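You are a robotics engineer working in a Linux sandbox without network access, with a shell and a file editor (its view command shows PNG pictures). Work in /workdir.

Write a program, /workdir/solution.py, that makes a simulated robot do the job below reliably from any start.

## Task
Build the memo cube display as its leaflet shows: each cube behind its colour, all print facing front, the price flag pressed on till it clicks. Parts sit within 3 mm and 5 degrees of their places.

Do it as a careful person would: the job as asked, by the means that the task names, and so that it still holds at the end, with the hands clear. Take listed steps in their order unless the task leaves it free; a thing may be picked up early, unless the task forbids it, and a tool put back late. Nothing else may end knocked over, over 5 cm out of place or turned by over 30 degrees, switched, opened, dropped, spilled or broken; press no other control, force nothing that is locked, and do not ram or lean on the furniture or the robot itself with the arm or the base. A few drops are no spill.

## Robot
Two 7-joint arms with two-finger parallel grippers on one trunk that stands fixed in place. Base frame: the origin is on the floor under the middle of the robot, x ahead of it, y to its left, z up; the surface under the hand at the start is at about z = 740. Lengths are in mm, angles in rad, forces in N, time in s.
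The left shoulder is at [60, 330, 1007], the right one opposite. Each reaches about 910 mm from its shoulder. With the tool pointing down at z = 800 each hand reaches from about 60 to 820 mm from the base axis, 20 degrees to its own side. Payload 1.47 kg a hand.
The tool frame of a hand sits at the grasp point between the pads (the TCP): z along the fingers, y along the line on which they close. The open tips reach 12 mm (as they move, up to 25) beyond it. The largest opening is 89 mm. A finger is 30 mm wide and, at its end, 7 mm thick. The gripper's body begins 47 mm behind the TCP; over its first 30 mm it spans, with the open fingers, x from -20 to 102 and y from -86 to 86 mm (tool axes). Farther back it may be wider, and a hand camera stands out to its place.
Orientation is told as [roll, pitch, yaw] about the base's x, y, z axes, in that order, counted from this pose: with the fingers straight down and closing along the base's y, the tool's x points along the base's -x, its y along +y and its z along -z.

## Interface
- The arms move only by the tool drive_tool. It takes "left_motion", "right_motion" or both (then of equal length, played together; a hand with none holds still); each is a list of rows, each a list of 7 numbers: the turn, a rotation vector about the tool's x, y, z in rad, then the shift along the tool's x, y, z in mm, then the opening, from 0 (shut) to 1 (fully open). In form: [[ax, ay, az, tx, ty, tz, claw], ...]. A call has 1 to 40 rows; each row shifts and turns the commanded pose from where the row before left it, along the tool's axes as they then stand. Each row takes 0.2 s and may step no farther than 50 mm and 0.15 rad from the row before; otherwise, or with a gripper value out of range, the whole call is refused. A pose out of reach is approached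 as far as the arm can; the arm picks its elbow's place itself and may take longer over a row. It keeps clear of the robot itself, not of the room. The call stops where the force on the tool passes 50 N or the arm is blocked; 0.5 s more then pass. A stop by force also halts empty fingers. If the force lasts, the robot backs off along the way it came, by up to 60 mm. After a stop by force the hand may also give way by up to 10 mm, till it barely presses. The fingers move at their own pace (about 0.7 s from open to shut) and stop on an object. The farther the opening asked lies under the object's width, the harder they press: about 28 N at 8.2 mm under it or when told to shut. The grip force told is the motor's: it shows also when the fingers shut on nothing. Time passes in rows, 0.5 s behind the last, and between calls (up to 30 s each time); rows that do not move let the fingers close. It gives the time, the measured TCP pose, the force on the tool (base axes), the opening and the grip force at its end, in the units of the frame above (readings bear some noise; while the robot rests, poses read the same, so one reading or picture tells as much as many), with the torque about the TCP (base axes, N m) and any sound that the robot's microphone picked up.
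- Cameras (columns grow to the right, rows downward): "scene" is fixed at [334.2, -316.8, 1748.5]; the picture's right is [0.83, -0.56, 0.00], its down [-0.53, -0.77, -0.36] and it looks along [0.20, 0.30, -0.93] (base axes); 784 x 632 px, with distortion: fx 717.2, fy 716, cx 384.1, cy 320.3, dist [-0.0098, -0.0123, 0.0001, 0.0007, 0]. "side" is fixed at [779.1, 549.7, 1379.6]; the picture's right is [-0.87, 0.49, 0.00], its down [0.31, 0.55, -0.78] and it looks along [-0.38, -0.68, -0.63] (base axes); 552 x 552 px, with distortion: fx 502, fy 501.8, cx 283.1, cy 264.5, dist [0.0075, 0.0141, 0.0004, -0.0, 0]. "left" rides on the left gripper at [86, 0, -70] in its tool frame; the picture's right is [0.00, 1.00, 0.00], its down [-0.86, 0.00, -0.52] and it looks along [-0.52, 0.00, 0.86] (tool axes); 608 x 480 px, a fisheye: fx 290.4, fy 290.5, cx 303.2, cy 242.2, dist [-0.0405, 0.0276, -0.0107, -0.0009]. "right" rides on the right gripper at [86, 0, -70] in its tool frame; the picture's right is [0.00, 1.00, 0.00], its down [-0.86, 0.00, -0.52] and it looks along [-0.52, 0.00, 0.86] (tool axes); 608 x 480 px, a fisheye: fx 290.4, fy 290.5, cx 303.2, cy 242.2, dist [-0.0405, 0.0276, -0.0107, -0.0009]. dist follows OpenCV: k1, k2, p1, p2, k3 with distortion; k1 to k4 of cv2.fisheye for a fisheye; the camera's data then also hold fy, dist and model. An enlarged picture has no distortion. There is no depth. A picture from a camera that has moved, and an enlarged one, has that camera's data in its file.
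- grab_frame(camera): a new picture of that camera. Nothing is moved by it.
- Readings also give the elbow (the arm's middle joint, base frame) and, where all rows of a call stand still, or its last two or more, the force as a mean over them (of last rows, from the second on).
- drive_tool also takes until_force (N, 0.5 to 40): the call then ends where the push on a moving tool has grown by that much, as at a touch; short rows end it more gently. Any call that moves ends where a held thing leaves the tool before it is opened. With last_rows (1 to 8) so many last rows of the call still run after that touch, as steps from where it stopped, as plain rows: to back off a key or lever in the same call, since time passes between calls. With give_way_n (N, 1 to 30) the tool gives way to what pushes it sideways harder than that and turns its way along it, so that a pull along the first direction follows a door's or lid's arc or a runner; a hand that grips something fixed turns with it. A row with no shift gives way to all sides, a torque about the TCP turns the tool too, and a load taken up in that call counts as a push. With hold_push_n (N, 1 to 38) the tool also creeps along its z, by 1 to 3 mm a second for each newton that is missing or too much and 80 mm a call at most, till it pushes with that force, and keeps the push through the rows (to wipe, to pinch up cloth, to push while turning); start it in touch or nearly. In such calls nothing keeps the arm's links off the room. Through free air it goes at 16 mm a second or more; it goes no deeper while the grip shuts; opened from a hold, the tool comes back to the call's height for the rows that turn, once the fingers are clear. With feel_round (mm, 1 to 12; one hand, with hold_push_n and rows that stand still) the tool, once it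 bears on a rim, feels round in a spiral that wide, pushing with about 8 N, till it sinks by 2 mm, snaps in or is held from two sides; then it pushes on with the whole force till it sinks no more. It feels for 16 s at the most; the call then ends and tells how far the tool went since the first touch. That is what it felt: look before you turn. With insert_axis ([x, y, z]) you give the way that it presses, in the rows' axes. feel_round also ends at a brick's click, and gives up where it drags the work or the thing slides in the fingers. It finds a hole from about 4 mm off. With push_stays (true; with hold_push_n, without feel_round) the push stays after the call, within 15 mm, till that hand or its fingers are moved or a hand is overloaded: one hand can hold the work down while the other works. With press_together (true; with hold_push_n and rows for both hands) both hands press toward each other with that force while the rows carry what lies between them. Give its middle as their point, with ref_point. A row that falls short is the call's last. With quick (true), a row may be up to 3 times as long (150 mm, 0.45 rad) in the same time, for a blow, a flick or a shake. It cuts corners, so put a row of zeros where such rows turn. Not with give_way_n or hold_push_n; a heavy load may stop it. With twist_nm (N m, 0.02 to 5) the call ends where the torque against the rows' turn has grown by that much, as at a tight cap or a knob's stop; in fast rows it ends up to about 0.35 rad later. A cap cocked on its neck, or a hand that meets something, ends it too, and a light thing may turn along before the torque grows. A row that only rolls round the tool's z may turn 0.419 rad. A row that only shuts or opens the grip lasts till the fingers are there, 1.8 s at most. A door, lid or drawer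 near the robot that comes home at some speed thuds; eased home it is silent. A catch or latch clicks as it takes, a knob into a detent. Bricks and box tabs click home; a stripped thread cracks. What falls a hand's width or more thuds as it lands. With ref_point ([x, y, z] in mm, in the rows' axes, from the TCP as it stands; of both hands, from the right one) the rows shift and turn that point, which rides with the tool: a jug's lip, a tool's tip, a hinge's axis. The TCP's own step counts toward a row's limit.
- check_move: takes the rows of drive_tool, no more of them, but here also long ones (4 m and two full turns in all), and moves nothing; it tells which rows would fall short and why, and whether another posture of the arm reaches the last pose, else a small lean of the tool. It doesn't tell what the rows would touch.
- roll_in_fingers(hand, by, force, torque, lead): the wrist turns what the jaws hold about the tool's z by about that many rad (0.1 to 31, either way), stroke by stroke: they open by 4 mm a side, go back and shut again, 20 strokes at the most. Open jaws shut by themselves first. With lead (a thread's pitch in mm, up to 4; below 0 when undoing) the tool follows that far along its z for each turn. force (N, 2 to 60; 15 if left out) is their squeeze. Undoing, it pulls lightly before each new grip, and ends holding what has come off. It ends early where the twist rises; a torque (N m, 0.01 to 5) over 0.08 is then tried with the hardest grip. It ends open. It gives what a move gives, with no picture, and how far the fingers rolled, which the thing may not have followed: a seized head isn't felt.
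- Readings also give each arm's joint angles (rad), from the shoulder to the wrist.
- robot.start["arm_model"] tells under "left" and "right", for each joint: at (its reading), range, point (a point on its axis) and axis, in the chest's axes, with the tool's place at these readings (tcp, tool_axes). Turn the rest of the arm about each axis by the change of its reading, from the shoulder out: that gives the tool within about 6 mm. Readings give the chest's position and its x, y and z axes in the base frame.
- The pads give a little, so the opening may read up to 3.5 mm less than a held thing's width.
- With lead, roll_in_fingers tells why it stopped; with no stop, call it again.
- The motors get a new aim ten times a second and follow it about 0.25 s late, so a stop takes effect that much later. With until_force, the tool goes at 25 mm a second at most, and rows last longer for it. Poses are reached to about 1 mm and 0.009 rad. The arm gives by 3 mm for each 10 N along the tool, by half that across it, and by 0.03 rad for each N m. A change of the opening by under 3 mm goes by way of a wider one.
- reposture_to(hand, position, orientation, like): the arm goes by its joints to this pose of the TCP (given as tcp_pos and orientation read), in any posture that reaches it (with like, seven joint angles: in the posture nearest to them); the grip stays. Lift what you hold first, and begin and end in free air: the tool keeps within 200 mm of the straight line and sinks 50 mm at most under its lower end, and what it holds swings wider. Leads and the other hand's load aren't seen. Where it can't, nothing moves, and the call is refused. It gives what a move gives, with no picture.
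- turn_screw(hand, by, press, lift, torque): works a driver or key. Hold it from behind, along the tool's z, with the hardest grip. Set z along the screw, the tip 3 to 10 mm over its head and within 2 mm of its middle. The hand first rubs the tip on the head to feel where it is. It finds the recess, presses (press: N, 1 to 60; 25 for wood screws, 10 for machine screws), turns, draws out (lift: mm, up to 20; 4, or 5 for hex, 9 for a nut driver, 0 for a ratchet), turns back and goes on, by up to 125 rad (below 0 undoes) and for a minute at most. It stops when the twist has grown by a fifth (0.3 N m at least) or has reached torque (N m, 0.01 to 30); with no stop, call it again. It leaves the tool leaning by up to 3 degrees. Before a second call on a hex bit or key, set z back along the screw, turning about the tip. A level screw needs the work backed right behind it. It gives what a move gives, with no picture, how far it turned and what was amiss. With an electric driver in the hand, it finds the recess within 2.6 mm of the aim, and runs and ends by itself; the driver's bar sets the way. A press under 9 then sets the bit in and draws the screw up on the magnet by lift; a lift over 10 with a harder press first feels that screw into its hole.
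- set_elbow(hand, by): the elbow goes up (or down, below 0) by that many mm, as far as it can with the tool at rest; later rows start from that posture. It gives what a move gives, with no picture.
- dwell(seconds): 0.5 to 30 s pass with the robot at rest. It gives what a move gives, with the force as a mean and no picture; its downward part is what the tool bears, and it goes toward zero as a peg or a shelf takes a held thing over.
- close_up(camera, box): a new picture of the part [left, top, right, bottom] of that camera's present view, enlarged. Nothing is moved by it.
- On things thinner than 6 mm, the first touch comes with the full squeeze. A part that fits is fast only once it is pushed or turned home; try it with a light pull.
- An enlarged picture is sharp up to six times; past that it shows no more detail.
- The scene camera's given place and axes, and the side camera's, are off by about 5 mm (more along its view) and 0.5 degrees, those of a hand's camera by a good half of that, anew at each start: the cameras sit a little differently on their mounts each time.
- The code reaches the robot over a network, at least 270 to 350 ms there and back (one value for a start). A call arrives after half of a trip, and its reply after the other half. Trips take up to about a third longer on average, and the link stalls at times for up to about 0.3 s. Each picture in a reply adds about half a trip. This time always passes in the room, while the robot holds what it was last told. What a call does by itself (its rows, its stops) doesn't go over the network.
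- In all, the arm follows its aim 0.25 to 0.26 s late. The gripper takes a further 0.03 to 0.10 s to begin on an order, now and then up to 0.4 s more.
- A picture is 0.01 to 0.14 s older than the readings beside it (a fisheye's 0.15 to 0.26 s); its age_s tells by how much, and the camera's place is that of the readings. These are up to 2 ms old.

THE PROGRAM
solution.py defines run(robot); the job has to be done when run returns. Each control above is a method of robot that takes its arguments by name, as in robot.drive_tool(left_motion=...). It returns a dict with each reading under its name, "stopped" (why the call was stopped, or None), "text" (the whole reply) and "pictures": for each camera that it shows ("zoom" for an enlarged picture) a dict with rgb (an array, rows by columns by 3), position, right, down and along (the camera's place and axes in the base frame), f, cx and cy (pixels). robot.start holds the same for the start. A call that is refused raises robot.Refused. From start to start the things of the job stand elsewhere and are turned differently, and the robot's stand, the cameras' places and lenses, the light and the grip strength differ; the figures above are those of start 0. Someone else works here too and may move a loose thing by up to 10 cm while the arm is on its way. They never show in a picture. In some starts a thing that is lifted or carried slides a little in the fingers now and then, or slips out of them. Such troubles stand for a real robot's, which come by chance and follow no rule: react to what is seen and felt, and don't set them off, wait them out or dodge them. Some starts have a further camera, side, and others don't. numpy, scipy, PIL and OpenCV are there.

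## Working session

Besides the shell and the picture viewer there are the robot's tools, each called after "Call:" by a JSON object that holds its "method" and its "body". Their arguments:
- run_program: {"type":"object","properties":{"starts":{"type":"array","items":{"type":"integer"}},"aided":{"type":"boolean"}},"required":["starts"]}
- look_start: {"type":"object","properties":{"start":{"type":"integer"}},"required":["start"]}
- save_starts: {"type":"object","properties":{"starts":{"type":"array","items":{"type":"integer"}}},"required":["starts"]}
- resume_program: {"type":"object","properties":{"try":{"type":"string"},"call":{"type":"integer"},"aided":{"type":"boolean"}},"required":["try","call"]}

Start 0 reads:
time_s: 0.0
left_tcp_pos: [440.3, 142.7, 1033.0]
left_orientation: [0.0, 0.0, 0.0]
left_ft_force: [-0.3, 0.5, 0.5]
left_ft_torque: [0.0, -0.01, 0.02]
left_width: 89.0
left_grasp_force: 0.0
left_joint angles: [0.703, -0.19, -0.225, 2.049, -0.044, 1.279, -2.646]
left_elbow: [65.5, 339.7, 1303.3]
right_tcp_pos: [433.2, -275.3, 1005.0]
right_orientation: [0.0, 0.0, 0.0]
right_ft_force: [0.5, -0.3, 0.0]
right_ft_torque: [0.02, 0.0, -0.01]
right_width: 88.9
right_grasp_force: 0.1
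right_joint angles: [1.407, -0.724, -0.983, 2.229, -0.593, 1.403, -2.466]
right_elbow: [78.9, -507.2, 1247.4]
chest position: [-0.2, -0.1, 1007.0]
chest axes: [[1.0, 0.0004, 0.0], [-0.0004, 1.0, 0.0], [0.0, 0.0, 1.0]]
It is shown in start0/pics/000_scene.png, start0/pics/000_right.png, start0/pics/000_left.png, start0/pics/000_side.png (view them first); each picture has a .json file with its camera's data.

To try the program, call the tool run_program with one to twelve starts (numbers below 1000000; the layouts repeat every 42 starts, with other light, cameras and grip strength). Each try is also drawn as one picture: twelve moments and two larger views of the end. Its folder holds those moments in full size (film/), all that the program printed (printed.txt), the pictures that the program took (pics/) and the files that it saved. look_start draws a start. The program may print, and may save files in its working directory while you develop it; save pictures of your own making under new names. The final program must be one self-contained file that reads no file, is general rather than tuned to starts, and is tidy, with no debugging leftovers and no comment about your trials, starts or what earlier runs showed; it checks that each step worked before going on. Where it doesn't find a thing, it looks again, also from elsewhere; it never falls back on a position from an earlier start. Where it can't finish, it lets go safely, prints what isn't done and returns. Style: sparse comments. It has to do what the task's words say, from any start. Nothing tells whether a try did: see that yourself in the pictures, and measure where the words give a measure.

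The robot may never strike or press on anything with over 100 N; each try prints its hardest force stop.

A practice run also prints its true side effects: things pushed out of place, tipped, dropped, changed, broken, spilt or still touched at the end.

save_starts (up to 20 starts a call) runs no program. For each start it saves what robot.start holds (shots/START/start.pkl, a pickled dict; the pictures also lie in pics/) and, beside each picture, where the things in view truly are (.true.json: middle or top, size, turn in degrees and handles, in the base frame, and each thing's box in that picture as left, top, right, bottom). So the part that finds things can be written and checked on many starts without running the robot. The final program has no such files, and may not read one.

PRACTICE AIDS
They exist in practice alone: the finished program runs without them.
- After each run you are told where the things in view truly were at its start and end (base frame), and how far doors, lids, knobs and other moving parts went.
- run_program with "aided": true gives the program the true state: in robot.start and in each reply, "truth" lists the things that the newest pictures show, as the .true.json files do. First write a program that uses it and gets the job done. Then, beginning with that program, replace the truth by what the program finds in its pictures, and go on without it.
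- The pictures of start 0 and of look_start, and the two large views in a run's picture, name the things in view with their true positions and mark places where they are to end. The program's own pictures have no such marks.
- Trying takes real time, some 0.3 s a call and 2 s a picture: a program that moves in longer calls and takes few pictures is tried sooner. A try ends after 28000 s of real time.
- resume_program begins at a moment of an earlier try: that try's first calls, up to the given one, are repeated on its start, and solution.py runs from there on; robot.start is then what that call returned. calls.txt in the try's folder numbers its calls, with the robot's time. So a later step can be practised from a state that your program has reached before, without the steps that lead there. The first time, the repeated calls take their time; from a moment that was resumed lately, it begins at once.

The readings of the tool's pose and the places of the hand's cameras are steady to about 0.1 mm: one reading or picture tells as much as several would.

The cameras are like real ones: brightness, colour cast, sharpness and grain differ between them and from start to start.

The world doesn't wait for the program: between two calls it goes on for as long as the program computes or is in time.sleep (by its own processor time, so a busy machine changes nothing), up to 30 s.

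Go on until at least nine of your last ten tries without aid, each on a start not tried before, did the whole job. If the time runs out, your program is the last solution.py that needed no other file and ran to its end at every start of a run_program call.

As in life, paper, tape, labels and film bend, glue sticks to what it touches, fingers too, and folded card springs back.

```bash
cd /workdir; ls -laR . | head -50; cat start0/pics/*.json; nproc; free -g
```

```text
.:
total 16
drwxr-xr-x  4 agent agent 4096 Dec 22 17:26 .
drwxr-xr-x 22 root  root  4096 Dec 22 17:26 ..
drwxr-xr-x  2 agent agent 4096 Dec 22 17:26 pics
drwxr-xr-x  3 agent agent 4096 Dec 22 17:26 start0

./pics:
total 8
drwxr-xr-x 2 agent agent 4096 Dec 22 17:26 .
drwxr-xr-x 4 agent agent 4096 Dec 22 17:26 ..

./start0:
total 12
drwxr-xr-x 3 agent agent 4096 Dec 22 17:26 .
drwxr-xr-x 4 agent agent 4096 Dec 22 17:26 ..
drwxr-xr-x 2 agent agent 4096 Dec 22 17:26 pics

./start0/pics:
total 1760
drwxr-xr-x 2 agent agent   4096 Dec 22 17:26 .
drwxr-xr-x 3 agent agent   4096 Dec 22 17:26 ..
-rw-r--r-- 1 agent agent    268 Jan  1  1970 000_left.json
-rw-r--r-- 1 agent agent 366512 Jan  1  1970 000_left.png
-rw-r--r-- 1 agent agent    270 Jan  1  1970 000_right.json
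-rw-r--r-- 1 agent agent 363061 Jan  1  1970 000_right.png
-rw-r--r-- 1 agent agent    275 Jan  1  1970 000_scene.json
-rw-r--r-- 1 agent agent 613640 Jan  1  1970 000_scene.png
-rw-r--r-- 1 agent agent    271 Jan  1  1970 000_side.json
-rw-r--r-- 1 agent agent 427205 Jan  1  1970 000_side.png
{"position": [354.4, 142.5, 1102.3], "right": [0.0003, 1.0, -0.0], "down": [0.8548, -0.0002, 0.519], "along": [0.519, -0.0002, -0.8548], "f": 290.4, "cx": 303.2, "cy": 242.2, "fy": 290.5, "dist": [-0.0405, 0.0276, -0.0107, -0.0009], "model": "fisheye", "age_s": 0.225}{"position": [345.9, -276.6, 1074.8], "right": [-0.0002, 1.0, 0.0002], "down": [0.8549, -0.0, 0.5188], "along": [0.5188, 0.0003, -0.8549], "f": 290.4, "cx": 303.2, "cy": 242.2, "fy": 290.5, "dist": [-0.0405, 0.0276, -0.0107, -0.0009], "model": "fisheye", "age_s": 0.235}{"position": [334.2, -316.8, 1748.5], "right": [0.8259, -0.5638, 0.0], "down": [-0.5256, -0.7699, -0.3621], "along": [0.2041, 0.299, -0.9322], "f": 717.2, "cx": 384.1, "cy": 320.3, "fy": 716.0, "dist": [-0.0098, -0.0123, 0.0001, 0.0007, 0], "model": "radial", "age_s": 0.026}{"position": [779.1, 549.7, 1379.6], "right": [-0.8743, 0.4853, 0.0], "down": [0.3063, 0.5519, -0.7756], "along": [-0.3764, -0.6781, -0.6312], "f": 502.0, "cx": 283.1, "cy": 264.5, "fy": 501.8, "dist": [0.0075, 0.0141, 0.0004, -0.0, 0], "model": "radial", "age_s": 0.031}2
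               total        used        free      shared  buff/cache   available
Mem:               3           0           3           0           0           3
Swap:              0           0           0
```

View /workdir/start0/pics/000_scene.png

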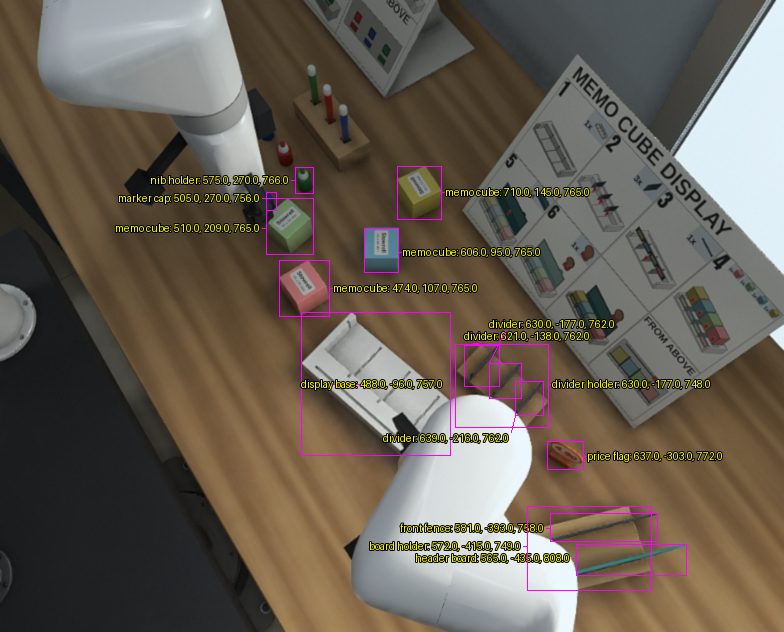

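View /workdir/start0/pics/000_right.png

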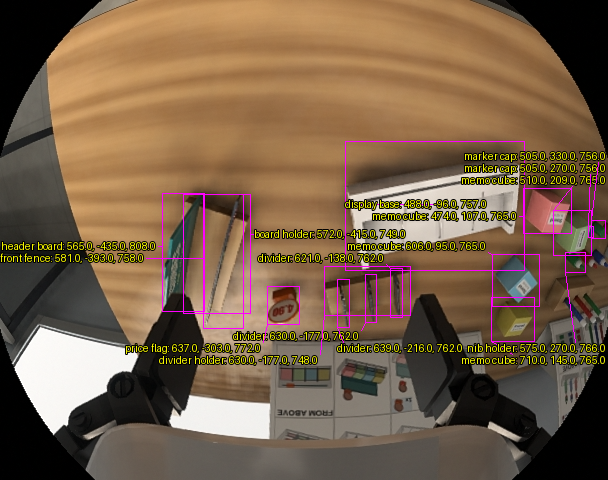

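View /workdir/start0/pics/000_left.png

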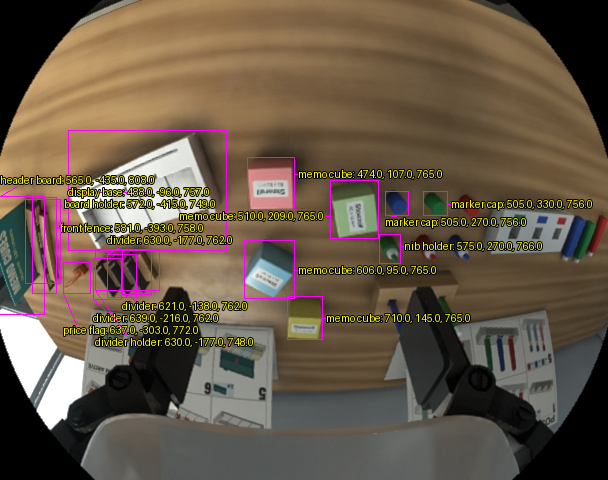

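View /workdir/start0/pics/000_side.png

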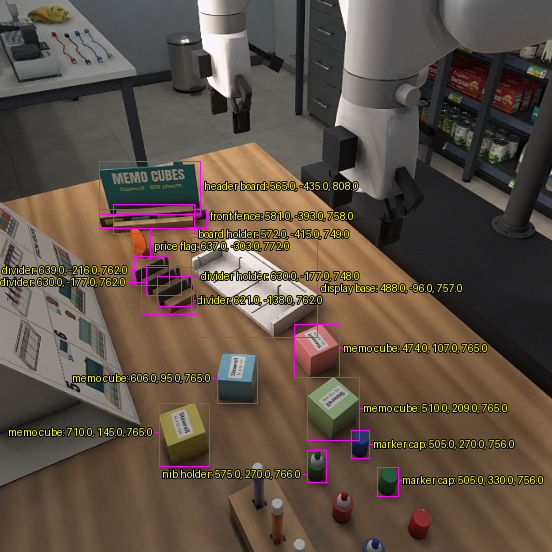

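Call:
{"method": "save_starts", "body": {"starts": [0,1,2,3,4,5,6,7,8,9,10,11,12,13,14,15,16,17,18,19]}}

```text
shots/0: start.pkl, pics/000_scene.true.json, pics/000_right.true.json, pics/000_left.true.json, pics/000_side.true.json
shots/1: start.pkl, pics/000_scene.true.json, pics/000_right.true.json, pics/000_left.true.json, pics/000_side.true.json
shots/2: start.pkl, pics/000_scene.true.json, pics/000_right.true.json, pics/000_left.true.json, pics/000_side.true.json
shots/3: start.pkl, pics/000_scene.true.json, pics/000_right.true.json, pics/000_left.true.json, pics/000_side.true.json
shots/4: start.pkl, pics/000_scene.true.json, pics/000_right.true.json, pics/000_left.true.json, pics/000_side.true.json
shots/5: start.pkl, pics/000_scene.true.json, pics/000_right.true.json, pics/000_left.true.json, pics/000_side.true.json
shots/6: start.pkl, pics/000_scene.true.json, pics/000_right.true.json, pics/000_left.true.json, pics/000_side.true.json
shots/7: start.pkl, pics/000_scene.true.json, pics/000_right.true.json, pics/000_left.true.json, pics/000_side.true.json
shots/8: start.pkl, pics/000_scene.true.json, pics/000_right.true.json, pics/000_left.true.json, pics/000_side.true.json
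shots/9: start.pkl, pics/000_scene.true.json, pics/000_right.true.json, pics/000_left.true.json, pics/000_side.true.json
shots/10: start.pkl, pics/000_scene.true.json, pics/000_right.true.json, pics/000_left.true.json, pics/000_side.true.json
shots/11: start.pkl, pics/000_scene.true.json, pics/000_right.true.json, pics/000_left.true.json, pics/000_side.true.json
shots/12: start.pkl, pics/000_scene.true.json, pics/000_right.true.json, pics/000_left.true.json, pics/000_side.true.json
shots/13: start.pkl, pics/000_scene.true.json, pics/000_right.true.json, pics/000_left.true.json, pics/000_side.true.json
shots/14: start.pkl, pics/000_scene.true.json, pics/000_right.true.json, pics/000_left.true.json, pics/000_side.true.json
shots/15: start.pkl, pics/000_scene.true.json, pics/000_right.true.json, pics/000_left.true.json, pics/000_side.true.json
shots/16: start.pkl, pics/000_scene.true.json, pics/000_right.true.json, pics/000_left.true.json, pics/000_side.true.json
shots/17: start.pkl, pics/000_scene.true.json, pics/000_right.true.json, pics/000_left.true.json, pics/000_side.true.json
shots/18: start.pkl, pics/000_scene.true.json, pics/000_right.true.json, pics/000_left.true.json, pics/000_side.true.json
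shots/19: start.pkl, pics/000_scene.true.json, pics/000_right.true.json, pics/000_left.true.json, pics/000_side.true.json
```

Call:
{"method": "look_start", "body": {"start": 1}}

```text
time_s: 0.0
left_tcp_pos: [431.3, 167.6, 1000.7]
left_orientation: [0.0, 0.0, 0.0]
left_ft_force: [1.1, 0.3, 0.4]
left_ft_torque: [0.0, 0.01, 0.0]
left_width: 88.7
left_grasp_force: 0.1
left_joint angles: [0.682, -0.243, -0.246, 2.19, -0.063, 1.189, -2.676]
left_elbow: [55.1, 354.7, 1304.3]
right_tcp_pos: [418.1, -198.2, 1083.5]
right_orientation: [0.0, 0.0, 0.0]
right_ft_force: [-0.9, -0.4, 0.4]
right_ft_torque: [0.01, -0.04, 0.0]
right_width: 88.9
right_grasp_force: 0.1
right_joint angles: [1.41, -0.531, -0.801, 2.021, -0.372, 1.511, -2.435]
right_elbow: [77.3, -450.6, 1277.2]
chest position: [0.0, 0.1, 1007.1]
chest axes: [[1.0, 0.0004, 0.0], [-0.0004, 1.0, 0.0], [0.0, 0.0, 1.0]]
pictures: runs/002_start1/pics/000_scene.png, runs/002_start1/pics/000_right.png, runs/002_start1/pics/000_left.png, runs/002_start1/pics/000_side.png
```

```bash
cd /workdir; cat shots/0/pics/000_scene.true.json; echo; cat shots/0/pics/000_right.true.json; echo; python3 -c "
import pickle
d=pickle.load(open('shots/0/start.pkl','rb'))
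for k,v in d.items():
    if k=='pictures':
        for c,p in v.items(): print(c,{a:(b if a!='rgb' else b.shape) for a,b in p.items()})
    else: print(k,v)
"; python3 -c "import cv2,scipy,numpy,sys;print(cv2.__version__,scipy.__version__,numpy.__version__,sys.version)"; pip list 2>/dev/null
```

```text
{"time_s": 0.0, "things": [{"name": "display base", "centre": [488.0, -96.0, 757.0], "size": [237.0, 105.0, 35.0], "yaw": 104.0, "tilt": 0, "foot_top_z": [740.0, 775.0], "box": [301, 312, 450, 455]}, {"name": "divider", "centre": [621.0, -138.0, 762.0], "size": [3.0, 70.0, 33.0], "yaw": -77.0, "tilt": 0, "foot_top_z": [746.0, 779.0], "box": [464, 345, 499, 386]}, {"name": "divider", "centre": [630.0, -177.0, 762.0], "size": [3.0, 70.0, 33.0], "yaw": -77.0, "tilt": 0, "foot_top_z": [746.0, 779.0], "box": [489, 363, 521, 398]}, {"name": "divider", "centre": [639.0, -216.0, 762.0], "size": [3.0, 70.0, 33.0], "yaw": -77.0, "tilt": 0, "foot_top_z": [746.0, 779.0], "box": [515, 381, 543, 415]}, {"name": "front fence", "centre": [581.0, -393.0, 758.0], "size": [227.0, 3.0, 24.0], "yaw": 159.0, "tilt": 0, "foot_top_z": [746.0, 770.0], "box": [550, 513, 657, 541]}, {"name": "header board", "centre": [565.0, -435.0, 808.0], "size": [200.0, 3.0, 125.0], "yaw": 159.0, "tilt": 2, "foot_top_z": [746.0, 871.0], "box": [576, 544, 686, 575]}, {"name": "memo cube", "centre": [710.0, 145.0, 765.0], "size": [51.0, 51.0, 50.0], "yaw": 85.0, "tilt": 0, "foot_top_z": [740.0, 790.0], "box": [397, 166, 441, 219]}, {"name": "memo cube", "centre": [606.0, 95.0, 765.0], "size": [51.0, 51.0, 50.0], "yaw": -124.0, "tilt": 0, "foot_top_z": [740.0, 790.0], "box": [364, 228, 398, 272]}, {"name": "memo cube", "centre": [510.0, 209.0, 765.0], "size": [51.0, 51.0, 50.0], "yaw": 12.0, "tilt": 0, "foot_top_z":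 [740.0, 790.0], "box": [266, 198, 313, 254]}, {"name": "memo cube", "centre": [474.0, 107.0, 765.0], "size": [51.0, 51.0, 50.0], "yaw": -90.0, "tilt": 0, "foot_top_z": [740.0, 790.0], "box": [279, 260, 329, 316]}, {"name": "price flag", "centre": [637.0, -303.0, 772.0], "size": [48.0, 18.0, 64.0], "yaw": -69.0, "tilt": 0, "foot_top_z": [740.0, 804.0], "box": [547, 441, 583, 469]}, {"name": "marker cap", "centre": [505.0, 270.0, 756.0], "size": [23.0, 22.0, 32.0], "yaw": -90.0, "tilt": 0, "foot_top_z": [740.0, 772.0], "box": [266, 192, 276, 210]}, {"name": "board holder", "centre": [572.0, -415.0, 749.0], "size": [170.0, 85.0, 18.0], "yaw": 159.0, "tilt": 0, "foot_top_z": [740.0, 758.0], "box": [527, 506, 651, 590]}, {"name": "nib holder", "centre": [575.0, 270.0, 766.0], "size": [24.0, 24.0, 53.0], "yaw": -90.0, "tilt": 0, "foot_top_z": [740.0, 793.0], "box": [295, 167, 313, 193]}, {"name": "divider holder", "centre": [630.0, -177.0, 748.0], "size": [125.0, 55.0, 16.0], "yaw": -77.0, "tilt": 0, "foot_top_z": [740.0, 756.0], "box": [455, 344, 548, 427]}, {"name": "marker cap", "centre": [505.0, 330.0, 756.0], "size": [23.0, 22.0, 32.0], "yaw": -90.0, "tilt": 0, "foot_top_z": [740.0, 772.0]}]}
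{"time_s": 0.0, "things": [{"name": "display base", "centre": [488.0, -96.0, 757.0], "size": [237.0, 105.0, 35.0], "yaw": 104.0, "tilt": 0, "foot_top_z": [740.0, 775.0], "box": [345, 141, 524, 270]}, {"name": "divider", "centre": [621.0, -138.0, 762.0], "size": [3.0, 70.0, 33.0], "yaw": -77.0, "tilt": 0, "foot_top_z": [746.0, 779.0], "box": [390, 268, 402, 317]}, {"name": "divider", "centre": [630.0, -177.0, 762.0], "size": [3.0, 70.0, 33.0], "yaw": -77.0, "tilt": 0, "foot_top_z": [746.0, 779.0], "box": [365, 274, 376, 322]}, {"name": "divider", "centre": [639.0, -216.0, 762.0], "size": [3.0, 70.0, 33.0], "yaw": -77.0, "tilt": 0, "foot_top_z": [746.0, 779.0], "box": [337, 279, 349, 327]}, {"name": "front fence", "centre": [581.0, -393.0, 758.0], "size": [227.0, 3.0, 24.0], "yaw": 159.0, "tilt": 0, "foot_top_z": [746.0, 770.0], "box": [203, 194, 243, 328]}, {"name": "header board", "centre": [565.0, -435.0, 808.0], "size": [200.0, 3.0, 125.0], "yaw": 159.0, "tilt": 2, "foot_top_z": [746.0, 871.0], "box": [162, 193, 204, 311]}, {"name": "memo cube", "centre": [710.0, 145.0, 765.0], "size": [51.0, 51.0, 50.0], "yaw": 85.0, "tilt": 0, "foot_top_z": [740.0, 790.0], "box": [491, 297, 534, 341]}, {"name": "memo cube", "centre": [606.0, 95.0, 765.0], "size": [51.0, 51.0, 50.0], "yaw": -124.0, "tilt": 0, "foot_top_z": [740.0, 790.0], "box": [492, 254, 539, 306]}, {"name": "memo cube", "centre": [510.0, 209.0, 765.0], "size": [51.0, 51.0, 50.0], "yaw": 12.0, "tilt": 0, "foot_top_z": [740.0, 790.0], "box": [553, 210, 591, 255]}, {"name": "memo cube", "centre": [474.0, 107.0, 765.0], "size": [51.0, 51.0, 50.0], "yaw": -90.0, "tilt": 0, "foot_top_z": [740.0, 790.0], "box": [523, 188, 571, 233]}, {"name": "price flag", "centre": [637.0, -303.0, 772.0], "size": [48.0, 18.0, 64.0], "yaw":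 -69.0, "tilt": 0, "foot_top_z": [740.0, 804.0], "box": [267, 286, 299, 324]}, {"name": "marker cap", "centre": [505.0, 270.0, 756.0], "size": [23.0, 22.0, 32.0], "yaw": -90.0, "tilt": 0, "foot_top_z": [740.0, 772.0], "box": [588, 226, 593, 237]}, {"name": "board holder", "centre": [572.0, -415.0, 749.0], "size": [170.0, 85.0, 18.0], "yaw": 159.0, "tilt": 0, "foot_top_z": [740.0, 758.0], "box": [183, 194, 250, 313]}, {"name": "nib holder", "centre": [575.0, 270.0, 766.0], "size": [24.0, 24.0, 53.0], "yaw": -90.0, "tilt": 0, "foot_top_z": [740.0, 793.0], "box": [565, 252, 585, 272]}, {"name": "divider holder", "centre": [630.0, -177.0, 748.0], "size": [125.0, 55.0, 16.0], "yaw": -77.0, "tilt": 0, "foot_top_z": [740.0, 756.0], "box": [324, 266, 410, 315]}, {"name": "marker cap", "centre": [505.0, 330.0, 756.0], "size": [23.0, 22.0, 32.0], "yaw": -90.0, "tilt": 0, "foot_top_z": [740.0, 772.0], "box": [591, 220, 605, 238]}]}
stopped None
text time_s: 0.0
left_tcp_pos: [440.3, 142.7, 1033.0]
left_orientation: [0.0, 0.0, 0.0]
left_ft_force: [-0.3, 0.5, 0.5]
left_ft_torque: [0.0, -0.01, 0.02]
left_width: 89.0
left_grasp_force: 0.0
left_joint angles: [0.703, -0.19, -0.225, 2.049, -0.044, 1.279, -2.646]
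left_elbow: [65.5, 339.7, 1303.3]
right_tcp_pos: [433.2, -275.3, 1005.0]
right_orientation: [0.0, 0.0, 0.0]
right_ft_force: [0.5, -0.3, 0.0]
right_ft_torque: [0.02, 0.0, -0.01]
right_width: 88.9
right_grasp_force: 0.1
right_joint angles: [1.407, -0.724, -0.983, 2.229, -0.593, 1.403, -2.466]
right_elbow: [78.9, -507.2, 1247.4]
chest position: [-0.2, -0.1, 1007.0]
chest axes: [[1.0, 0.0004, 0.0], [-0.0004, 1.0, 0.0], [0.0, 0.0, 1.0]]
time_s 0.0
left_tcp_pos [440.3, 142.7, 1033.0]
left_orientation [0.0, 0.0, 0.0]
left_ft_force [-0.3, 0.5, 0.5]
left_ft_torque [0.0, -0.01, 0.02]
left_width 89.0
left_grasp_force 0.0
left_joint angles [0.703, -0.19, -0.225, 2.049, -0.044, 1.279, -2.646]
left_elbow [65.5, 339.7, 1303.3]
right_tcp_pos [433.2, -275.3, 1005.0]
right_orientation [0.0, 0.0, 0.0]
right_ft_force [0.5, -0.3, 0.0]
right_ft_torque [0.02, 0.0, -0.01]
right_width 88.9
right_grasp_force 0.1
right_joint angles [1.407, -0.724, -0.983, 2.229, -0.593, 1.403, -2.466]
right_elbow [78.9, -507.2, 1247.4]
chest position [-0.2, -0.1, 1007.0]
chest axes [[1.0, 0.0004, 0.0], [-0.0004, 1.0, 0.0], [0.0, 0.0, 1.0]]
scene {'position': array([ 334.2, -316.8, 1748.5]), 'right': array([ 0.8259, -0.5638,  0.    ]), 'down': array([-0.5256, -0.7699, -0.3621]), 'along': array([ 0.2041,  0.299 , -0.9322]), 'f': 717.2, 'cx': 384.1, 'cy': 320.3, 'fy': 716.0, 'dist': array([-0.0098, -0.0123,  0.0001,  0.0007,  0.    ]), 'model': 'radial', 'age_s': 0.026, 'rgb': (632, 784, 3)}
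right {'position': array([ 345.9, -276.6, 1074.8]), 'right': array([-2.e-04,  1.e+00,  2.e-04]), 'down': array([ 0.8549, -0.    ,  0.5188]), 'along': array([ 5.188e-01,  3.000e-04, -8.549e-01]), 'f': 290.4, 'cx': 303.2, 'cy': 242.2, 'fy': 290.5, 'dist': array([-0.0405,  0.0276, -0.0107, -0.0009]), 'model': 'fisheye', 'age_s': 0.235, 'rgb': (480, 608, 3)}
left {'position': array([ 354.4,  142.5, 1102.3]), 'right': array([ 3.e-04,  1.e+00, -0.e+00]), 'down': array([ 8.548e-01, -2.000e-04,  5.190e-01]), 'along': array([ 5.190e-01, -2.000e-04, -8.548e-01]), 'f': 290.4, 'cx': 303.2, 'cy': 242.2, 'fy': 290.5, 'dist': array([-0.0405,  0.0276, -0.0107, -0.0009]), 'model': 'fisheye', 'age_s': 0.225, 'rgb': (480, 608, 3)}
side {'position': array([ 779.1,  549.7, 1379.6]), 'right': array([-0.8743,  0.4853,  0.    ]), 'down': array([ 0.3063,  0.5519, -0.7756]), 'along': array([-0.3764, -0.6781, -0.6312]), 'f': 502.0, 'cx': 283.1, 'cy': 264.5, 'fy': 501.8, 'dist': array([ 0.0075,  0.0141,  0.0004, -0.    ,  0.    ]), 'model': 'radial', 'age_s': 0.031, 'rgb': (552, 552, 3)}
arm_model {'left': {'at': [0.70354, -0.18972, -0.22445, 2.04832, -0.04381, 1.27863, -2.64557], 'range': [[-3.05433, 3.05433], [-2.02458, 2.05949], [-3.05433, 3.05433], [-0.05236, 3.15905], [-3.05433, 3.05433], [-1.65806, 3.10669], [-3.05433, 3.05433]], 'point': [[60.0, 330.0, 0.0], [60.0, 330.0, 0.0], [17.9, 365.8, 287.7], [63.7, 342.1, 297.4], [373.5, 178.5, 272.9], [373.5, 178.5, 272.9], [440.3, 142.4, 175.9]], 'axis': [[0.0, 0.0, -1.0], [0.6469, 0.7626, 0.0], [0.1438, -0.122, -0.982], [0.4641, 0.8848, -0.042], [-0.8424, 0.4555, 0.288], [0.4756, 0.8796, 0.0], [0.0, 0.0, 1.0]], 'slides': [False, False, False, False, False, False, False], 'tcp': [440.3, 142.4, 26.1], 'tool_axes': [[-1.0, -0.0003, 0.0], [-0.0003, 1.0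, 0.0], [0.0, 0.0, -1.0]]}, 'right': {'at': [1.40691, -0.72518, -0.98227, 2.22879, -0.59376, 1.40377, -2.46563], 'range': [[-3.05433, 3.05433], [-2.02458, 2.05949], [-3.05433, 3.05433], [-0.05236, 3.15905], [-3.05433, 3.05433], [-1.65806, 3.10669], [-3.05433, 3.05433]], 'point': [[60.0, -330.0, 0.0], [60.0, -330.0, 0.0], [28.3, -521.7, 219.3], [74.9, -507.3, 238.6], [373.8, -323.1, 245.0], [373.8, -323.1, 245.0], [433.1, -275.5, 148.0]], 'axis': [[0.0, 0.0, 1.0], [-0.9866, 0.1631, 0.0], [-0.1082, -0.6543, 0.7484], [-0.4462, 0.7047, 0.5516], [0.7691, 0.6171, -0.1663], [-0.6258, 0.78, 0.0], [0.0, -0.0001, -1.0]], 'slides': [False, False, False, False, False, False, False], 'tcp': [433.1, -275.5, -1.8], 'tool_axes': [[-1.0, -0.0002, 0.0], [-0.0002, 1.0, -0.0001], [0.0, -0.0001, -1.0]]}}
4.12.0 1.16.1 2.3.5 3.13.15 (main, Aug  5 2026, 12:25:43) [GCC 15.3.0]
```

View /workdir/runs/002_start1/pics/000_scene.png

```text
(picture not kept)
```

Call:
{"method": "save_starts", "body": {"starts": [20,21,22,23,24,25,26,27,28,29,30,31,32,33,34,35,36,37,38,39]}}

```text
shots/20: start.pkl, pics/000_scene.true.json, pics/000_right.true.json, pics/000_left.true.json, pics/000_side.true.json
shots/21: start.pkl, pics/000_scene.true.json, pics/000_right.true.json, pics/000_left.true.json, pics/000_side.true.json
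shots/22: start.pkl, pics/000_scene.true.json, pics/000_right.true.json, pics/000_left.true.json, pics/000_side.true.json
shots/23: start.pkl, pics/000_scene.true.json, pics/000_right.true.json, pics/000_left.true.json, pics/000_side.true.json
shots/24: start.pkl, pics/000_scene.true.json, pics/000_right.true.json, pics/000_left.true.json, pics/000_side.true.json
shots/25: start.pkl, pics/000_scene.true.json, pics/000_right.true.json, pics/000_left.true.json, pics/000_side.true.json
shots/26: start.pkl, pics/000_scene.true.json, pics/000_right.true.json, pics/000_left.true.json, pics/000_side.true.json
shots/27: start.pkl, pics/000_scene.true.json, pics/000_right.true.json, pics/000_left.true.json, pics/000_side.true.json
shots/28: start.pkl, pics/000_scene.true.json, pics/000_right.true.json, pics/000_left.true.json, pics/000_side.true.json
shots/29: start.pkl, pics/000_scene.true.json, pics/000_right.true.json, pics/000_left.true.json, pics/000_side.true.json
shots/30: start.pkl, pics/000_scene.true.json, pics/000_right.true.json, pics/000_left.true.json, pics/000_side.true.json
shots/31: start.pkl, pics/000_scene.true.json, pics/000_right.true.json, pics/000_left.true.json, pics/000_side.true.json
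shots/32: start.pkl, pics/000_scene.true.json, pics/000_right.true.json, pics/000_left.true.json, pics/000_side.true.json
shots/33: start.pkl, pics/000_scene.true.json, pics/000_right.true.json, pics/000_left.true.json, pics/000_side.true.json
shots/34: start.pkl, pics/000_scene.true.json, pics/000_right.true.json, pics/000_left.true.json, pics/000_side.true.json
shots/35: start.pkl, pics/000_scene.true.json, pics/000_right.true.json, pics/000_left.true.json, pics/000_side.true.json
shots/36: start.pkl, pics/000_scene.true.json, pics/000_right.true.json, pics/000_left.true.json, pics/000_side.true.json
shots/37: start.pkl, pics/000_scene.true.json, pics/000_right.true.json, pics/000_left.true.json, pics/000_side.true.json
shots/38: start.pkl, pics/000_scene.true.json, pics/000_right.true.json, pics/000_left.true.json, pics/000_side.true.json
shots/39: start.pkl, pics/000_scene.true.json, pics/000_right.true.json, pics/000_left.true.json, pics/000_side.true.json
```

Call:
{"method": "save_starts", "body": {"starts": [40,41,42,43,44,45]}}

```text
shots/40: start.pkl, pics/000_scene.true.json, pics/000_right.true.json, pics/000_left.true.json, pics/000_side.true.json
shots/41: start.pkl, pics/000_scene.true.json, pics/000_right.true.json, pics/000_left.true.json, pics/000_side.true.json
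shots/42: start.pkl, pics/000_scene.true.json, pics/000_right.true.json, pics/000_left.true.json, pics/000_side.true.json
shots/43: start.pkl, pics/000_scene.true.json, pics/000_right.true.json, pics/000_left.true.json, pics/000_side.true.json
shots/44: start.pkl, pics/000_scene.true.json, pics/000_right.true.json, pics/000_left.true.json, pics/000_side.true.json
shots/45: start.pkl, pics/000_scene.true.json, pics/000_right.true.json, pics/000_left.true.json, pics/000_side.true.json
```

```bash
cd /workdir; mkdir -p dev out; cat > dev/sheet.py <<'E'
import pickle,numpy as np,cv2,sys
for k in range(4):
    ims=[]
    for s in range(k*12,k*12+12):
        try: d=pickle.load(open(f'shots/{s}/start.pkl','rb'))
        except: ims.append(np.zeros((400,500,3),np.uint8)); continue
        im=cv2.resize(d['pictures']['scene']['rgb'],(500,400),interpolation=cv2.INTER_AREA)[:,:,::-1].copy()
        cv2.putText(im,str(s),(5,25),0,0.9,(0,255,255),2)
        ims.append(im)
    cv2.imwrite(f'out/sheet{k}.png',np.vstack([np.hstack(ims[i*4:i*4+4]) for i in range(3)]))
E
python3 dev/sheet.py
python3 - <<'E'
import json,pickle,glob
for s in range(46):
    d=pickle.load(open(f'/workdir/shots/{s}/start.pkl','rb'))
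    T={}
    for f in glob.glob(f'/workdir/shots/{s}/pics/*.true.json'):
        for t in json.load(open(f))['things']:
            T[(t['name'],tuple(t['centre']))]=t
    sc=d['pictures']['scene']
    print(s,list(d['pictures']),sc['position'],sc['rgb'].shape,sc['f'])
    short={'display base':'B','divider holder':'DH','board holder':'BH','front fence':'F','header board':'H','price flag':'P','memo cube':'c'}
    print('   ',' '.join(f"{short[n]}({c[0]:.0f},{c[1]:.0f},{t['yaw']:.0f})" for (n,c),t in sorted(T.items()) if n in short), 'z',[t['foot_top_z'] for (n,c),t in T.items() if n=='display base'])
E
```

```text
0 ['scene', 'right', 'left', 'side'] [ 334.2 -316.8 1748.5] (632, 784, 3) 717.2
    BH(572,-415,159) B(488,-96,104) DH(630,-177,-77) F(581,-393,159) H(565,-435,159) c(474,107,-90) c(510,209,12) c(606,95,-124) c(710,145,85) P(637,-303,-69) z [[740.0, 775.0]]
1 ['scene', 'right', 'left', 'side'] [ 177.4  -26.8 1730.7] (632, 784, 3) 779.5
    B(464,-62,25) F(507,-333,-144) H(534,-370,-144) c(457,154,-85) c(598,129,-89) c(672,81,-85) c(682,242,-75) P(492,-203,-108) z [[740.0, 775.0]]
2 ['scene', 'right', 'left', 'side'] [ 282.9 -115.3 1821.4] (632, 784, 3) 689.6
    BH(669,-348,-167) B(401,-105,-107) DH(654,-159,-80) F(663,-324,-167) H(674,-369,-167) c(427,180,-75) c(480,83,-106) c(661,84,-128) c(669,262,-167) P(564,-77,-43) z [[740.0, 775.0]]
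3 ['scene', 'right', 'left', 'side'] [ 150.8 -196.7 1712.6] (632, 784, 3) 737.6
    BH(531,-398,-146) B(476,-144,-6) DH(554,14,-89) F(518,-378,-146) H(543,-416,-146) c(379,47,-118) c(460,162,-87) c(610,176,-99) c(640,26,-80) P(467,-257,-113) z [[740.0, 775.0]]
4 ['scene', 'right', 'left', 'side'] [ 429.5  324.  1733.5] (632, 784, 3) 677.2
    BH(662,-296,168) B(523,33,166) DH(710,-32,-83) F(667,-272,168) H(658,-317,168) c(492,294,-52) c(623,200,-29) c(654,293,58) c(741,140,-60) P(636,-111,-66) z [[740.0, 775.0]]
5 ['scene', 'right', 'left', 'side'] [ 590.5  -98.7 1802.2] (632, 784, 3) 620.7
    BH(658,-388,-174) B(405,-174,-73) F(656,-365,-174) H(661,-410,-174) c(529,3,23) c(545,166,35) c(609,28,-101) c(690,133,-113) P(572,-148,78) z [[740.0, 775.0]]
6 ['scene', 'right', 'left', 'side'] [ 239.9  136.9 1761.4] (632, 784, 3) 571.0
    B(466,-43,-65) F(571,-320,-157) H(589,-362,-157) c(388,233,-74) c(497,170,-134) c(683,113,-124) c(696,212,-109) P(641,-188,-109) z [[740.0, 775.0]]
7 ['scene', 'right', 'left', 'side'] [ 261.6  -64.2 1715.1] (632, 784, 3) 756.4
    BH(520,-234,150) B(460,19,-169) F(532,-214,150) H(509,-253,150) c(446,144,-88) c(538,311,-83) c(612,309,-102) c(619,204,-98) P(651,-101,144) z [[740.0, 775.0]]
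8 ['scene', 'right', 'left', 'side'] [ 170.8  -94.5 1749.3] (632, 784, 3) 756.4
    BH(481,-299,147) B(530,0,-104) F(494,-279,147) H(469,-317,147) c(424,279,-158) c(547,239,-55) c(632,279,66) c(693,164,-135) P(593,-170,-108) z [[740.0, 775.0]]
9 ['scene', 'right', 'left', 'side'] [ 445.3  310.4 1730.3] (632, 784, 3) 681.8
    BH(659,-289,178) B(560,1,-92) DH(729,-53,-79) F(660,-265,178) H(659,-311,178) c(434,167,-69) c(610,181,-77) c(688,288,42) c(705,152,-44) P(578,-203,-54) z [[740.0, 775.0]]
10 ['scene', 'right', 'left', 'side'] [ 359.    37.4 1791.9] (632, 784, 3) 705.9
    BH(672,-401,155) B(405,-143,-94) DH(684,-112,-73) F(682,-379,155) H(663,-421,155) c(514,83,-96) c(587,-81,-89) c(597,35,-68) c(618,124,-68) P(613,-239,-118) z [[740.0, 775.0]]
11 ['scene', 'right', 'left', 'side'] [ 424.9 -180.6 1789.2] (632, 784, 3) 666.5
    B(439,-108,-28) F(574,-353,165) H(562,-397,165) c(418,188,127) c(447,83,15) c(619,188,-88) c(635,54,-60) P(641,-271,-88) z [[740.0, 775.0]]
12 ['scene', 'right', 'left', 'side'] [ 329.  -179.8 1766.1] (632, 784, 3) 674.2
    BH(547,-277,-178) B(468,-19,-32) F(546,-253,-178) H(548,-298,-178) c(404,176,-76) c(505,139,-122) c(604,146,-103) c(630,265,-94) P(640,-164,-72) z [[740.0, 775.0]]
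13 ['scene', 'right', 'left', 'side'] [ 934.7 -311.7 2074. ] (632, 784, 3) 755.5
    B(445,-91,19) F(739,-314,178) H(737,-359,178) c(482,184,-75) c(552,101,-66) c(660,113,61) c(754,162,-112) P(546,-241,23) z [[740.0, 775.0]]
14 ['scene', 'right', 'left', 'side'] [ 204.6 -131.8 1748.8] (632, 784, 3) 706.2
    B(459,-53,26) F(747,-264,165) H(736,-308,165) c(469,156,71) c(553,94,-109) c(639,38,-85) c(735,154,88) P(591,-273,-56) z [[740.0, 775.0]]
15 ['scene', 'right', 'left', 'side'] [ 336.1  247.5 1758.8] (632, 784, 3) 640.6
    BH(614,-317,163) B(429,-129,-92) DH(668,8,-129) F(621,-294,163) H(608,-337,163) c(474,93,99) c(483,314,-68) c(642,119,-91) c(739,213,-155) P(592,-134,-49) z [[740.0, 775.0]]
16 ['scene', 'right', 'left', 'side'] [ 235.8  -43.7 1733.3] (632, 784, 3) 686.4
    BH(565,-358,-180) B(452,-69,166) F(565,-334,-180) H(565,-380,-180) c(457,203,-116) c(497,79,-112) c(579,97,-108) c(703,61,-125) P(535,-260,-100) z [[740.0, 775.0]]
17 ['scene', 'right', 'left', 'side'] [ 768.4   84.3 1745.6] (632, 784, 3) 735.6
    B(498,-86,-100) F(689,-349,-179) H(690,-395,-179) c(498,178,-63) c(526,87,-82) c(634,92,-65) c(689,205,-104) P(567,-269,-36) z [[740.0, 775.0]]
18 ['scene', 'right', 'left', 'side'] [ 747.4 -109.4 1712.6] (632, 784, 3) 645.0
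    BH(576,-351,-170) B(369,-135,-64) F(572,-327,-170) H(580,-372,-170) c(382,77,-94) c(539,-93,-109) c(587,121,-77) c(596,-7,-160) P(613,-97,-37) z [[740.0, 775.0]]
19 ['scene', 'right', 'left', 'side'] [ 207.8 -278.  1746.2] (632, 784, 3) 663.1
    BH(547,-393,147) B(473,-96,-115) F(560,-373,147) H(535,-411,147) c(444,87,88) c(458,201,115) c(630,65,-126) c(692,215,-96) P(423,-268,-103) z [[740.0, 775.0]]
20 ['scene', 'right', 'left', 'side'] [ 374.7   45.5 1763.5] (632, 784, 3) 612.4
    BH(525,-260,179) B(469,-2,-22) F(525,-236,179) H(525,-282,179) c(408,166,-75) c(506,170,-39) c(590,213,-74) c(677,89,-126) P(445,-159,73) z [[740.0, 775.0]]
21 ['scene', 'right', 'left', 'side'] [ 390.  -252.4 1734.8] (632, 784, 3) 680.9
    B(491,-45,172) F(645,-306,173) H(640,-351,173) c(457,77,-96) c(545,225,-124) c(649,118,-98) c(682,240,-86) P(543,-237,-81) z [[740.0, 775.0]]
22 ['scene', 'right', 'left', 'side'] [ 282.5  -11.3 1799.9] (632, 784, 3) 698.2
    BH(614,-242,-164) B(443,46,48) DH(637,-57,-102) F(607,-219,-164) H(620,-262,-164) c(410,266,-57) c(500,264,-95) c(645,220,-62) c(693,356,-106) P(466,-132,-48) z [[740.0, 775.0]]
23 ['scene', 'right', 'left', 'side'] [  53.2 -208.1 2147.6] (632, 784, 3) 850.8
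    B(500,-40,-85) F(710,-280,166) H(699,-324,166) c(446,151,-10) c(492,227,82) c(643,145,80) c(702,251,-63) P(662,-195,56) z [[740.0, 775.0]]
24 ['scene', 'right', 'left', 'side'] [ 464.6 -215.3 1806.3] (632, 784, 3) 653.7
    BH(663,-321,147) B(452,-37,-32) F(676,-301,147) H(651,-339,147) c(431,141,-75) c(641,257,-3) c(674,67,89) c(721,153,-124) P(459,-202,-121) z [[740.0, 775.0]]
25 ['scene', 'right', 'left', 'side'] [ 221.4  105.5 1911.7] (632, 784, 3) 693.5
    B(456,1,132) DH(690,4,-119) F(729,-263,-164) H(742,-307,-164) c(526,179,56) c(657,302,-108) c(710,142,-71) c(743,303,-124) P(709,-148,-92) z [[740.0, 775.0]]
26 ['scene', 'right', 'left', 'side'] [ 389.8 -141.  1793. ] (632, 784, 3) 687.8
    BH(673,-409,-155) B(508,-50,176) F(663,-387,-155) H(682,-428,-155) c(488,70,-106) c(498,166,-104) c(644,78,-72) c(692,212,-111) P(540,-251,133) z [[740.0, 775.0]]
27 ['scene', 'right', 'left', 'side'] [ 416.2 -139.  1817. ] (632, 784, 3) 594.4
    B(443,-13,165) F(542,-339,-158) H(559,-381,-158) c(381,178,-125) c(482,146,-103) c(623,123,-31) c(678,258,-32) P(443,-149,-67) z [[740.0, 775.0]]
28 ['scene', 'right', 'left', 'side'] [ 272.6  -63.9 1750.2] (632, 784, 3) 698.1
    BH(666,-224,141) B(478,-38,102) F(681,-205,141) H(653,-241,141) c(439,150,-72) c(604,238,-57) c(670,97,-72) c(712,197,28) P(524,-207,-75) z [[740.0, 775.0]]
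29 ['scene', 'right', 'left', 'side'] [ 405.4  124.8 1741.9] (632, 784, 3) 837.3
    BH(621,-309,-168) B(608,5,-89) F(616,-285,-168) H(626,-330,-168) c(478,131,-68) c(630,295,-16) c(720,151,-100) c(734,231,-99) P(497,-144,-69) z [[740.0, 775.0]]
30 ['scene', 'right', 'left', 'side'] [ 336.2 -113.4 1747.6] (632, 784, 3) 697.8
    BH(554,-323,158) B(528,-72,-168) DH(716,-76,-82) F(563,-301,158) H(546,-343,158) c(448,151,-54) c(608,139,-91) c(675,57,-95) c(726,215,72) P(641,-227,-2) z [[740.0, 775.0]]
31 ['scene', 'right', 'left', 'side'] [ 573.8  -87.6 1837.4] (632, 784, 3) 640.6
    B(439,-34,11) F(783,-252,171) H(776,-297,171) c(472,130,-106) c(564,117,8) c(695,110,-71) c(712,239,-65) P(615,-256,140) z [[740.0, 775.0]]
32 ['scene', 'right', 'left', 'side'] [ 317.6  -57.5 1768. ] (632, 784, 3) 644.5
    B(410,-41,-165) F(576,-323,-180) H(576,-369,-180) c(381,117,-49) c(542,170,-30) c(611,260,-98) c(696,167,-19) P(575,-181,-69) z [[740.0, 775.0]]
33 ['scene', 'right', 'left', 'side'] [ 231.   -20.  1798.2] (632, 784, 3) 682.1
    BH(716,-318,-155) B(439,-104,11) DH(679,-56,-75) F(705,-296,-155) H(725,-337,-155) c(426,43,-89) c(542,57,-96) c(618,154,-99) c(662,253,-78) P(633,-167,-57) z [[740.0, 775.0]]
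34 ['scene', 'right', 'left', 'side'] [ 239.2  207.4 2063.2] (632, 784, 3) 850.8
    BH(554,-362,-172) B(510,-24,174) F(550,-339,-172) H(557,-384,-172) c(455,112,-67) c(599,256,-48) c(737,59,-5) c(753,235,-89) P(606,-160,92) z [[740.0, 775.0]]
35 ['scene', 'right', 'left', 'side'] [ 355.2  -86.5 1757.7] (632, 784, 3) 637.8
    BH(549,-334,159) B(487,-20,-5) DH(634,-164,-94) F(558,-312,159) H(542,-354,159) c(425,130,-75) c(529,121,-59) c(644,234,-71) c(667,128,-37) P(418,-169,-95) z [[740.0, 775.0]]
36 ['scene', 'right', 'left', 'side'] [ 370.5 -192.3 1741.4] (632, 784, 3) 658.0
    BH(601,-253,-164) B(453,44,-51) DH(716,50,-114) F(595,-230,-164) H(607,-274,-164) c(464,237,-51) c(633,267,-84) c(640,174,-141) c(736,300,-126) P(642,-83,-133) z [[740.0, 775.0]]
37 ['scene', 'right', 'left', 'side'] [ 197.7 -107.  1720.5] (632, 784, 3) 733.7
    B(488,-96,-74) F(712,-282,175) H(708,-327,175) c(457,94,38) c(486,191,-92) c(648,77,-109) c(728,88,-99) P(685,-156,-104) z [[740.0, 775.0]]
38 ['scene', 'right', 'left', 'side'] [ 237.4  -85.5 1729.7] (632, 784, 3) 641.7
    B(552,-165,86) F(549,-422,-151) H(571,-461,-151) c(462,52,-148) c(540,28,-91) c(666,-1,-61) c(784,74,-116) P(436,-226,136) z [[740.0, 775.0]]
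39 ['scene', 'right', 'left', 'side'] [ 334.6 -189.4 1738.6] (632, 784, 3) 674.6
    BH(583,-315,-175) B(435,-45,-75) DH(692,-4,-84) F(581,-291,-175) H(585,-337,-175) c(427,241,152) c(565,230,-104) c(599,94,-16) c(684,306,109) P(618,-62,69) z [[740.0, 775.0]]
40 ['scene', 'right', 'left', 'side'] [ 187.  -471.4 2140.8] (632, 784, 3) 850.8
    B(526,-13,-6) F(774,-285,148) H(750,-324,148) c(456,110,-61) c(519,210,88) c(661,221,-111) c(728,68,-93) P(628,-148,-83) z [[740.0, 775.0]]
41 ['scene', 'right', 'left', 'side'] [ 392.6 -276.3 1709.3] (632, 784, 3) 598.0
    BH(526,-289,149) B(484,10,-15) DH(690,-87,-79) F(538,-269,149) H(514,-308,149) c(441,141,-90) c(508,274,-111) c(656,306,-74) c(678,136,-110) P(538,-142,54) z [[740.0, 775.0]]
42 ['scene', 'right', 'left', 'side'] [ 349.6   12.5 1764.9] (632, 784, 3) 734.1
    BH(572,-415,159) B(488,-96,104) DH(630,-177,-77) F(581,-393,159) H(564,-436,159) c(474,107,-90) c(510,209,12) c(606,95,-124) c(710,145,85) P(637,-304,-69) z [[740.0, 775.0]]
43 ['scene', 'right', 'left', 'side'] [ 336.9   90.9 1760.1] (632, 784, 3) 720.0
    BH(521,-352,-144) B(464,-62,25) DH(666,-114,-61) F(507,-333,-144) H(534,-370,-144) c(457,154,-85) c(598,129,-89) c(672,81,-85) c(682,242,-75) P(492,-203,-108) z [[740.0, 775.0]]
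44 ['scene', 'right', 'left', 'side'] [ 156.9 -154.3 1781.1] (632, 784, 3) 726.4
    BH(669,-347,-167) B(401,-105,-107) DH(654,-159,-80) F(663,-324,-167) H(674,-368,-167) c(427,181,-75) c(480,83,-106) c(661,84,-128) c(669,262,-167) P(564,-77,-43) z [[740.0, 775.0]]
45 ['scene', 'right', 'left', 'side'] [ 106.9 -242.9 2067.2] (632, 784, 3) 850.8
    BH(531,-398,-146) B(476,-144,-6) DH(554,14,-89) F(518,-378,-146) H(543,-416,-146) c(379,47,-118) c(460,162,-87) c(610,176,-99) c(640,26,-80) P(467,-257,-113) z [[740.0, 775.0]]
```

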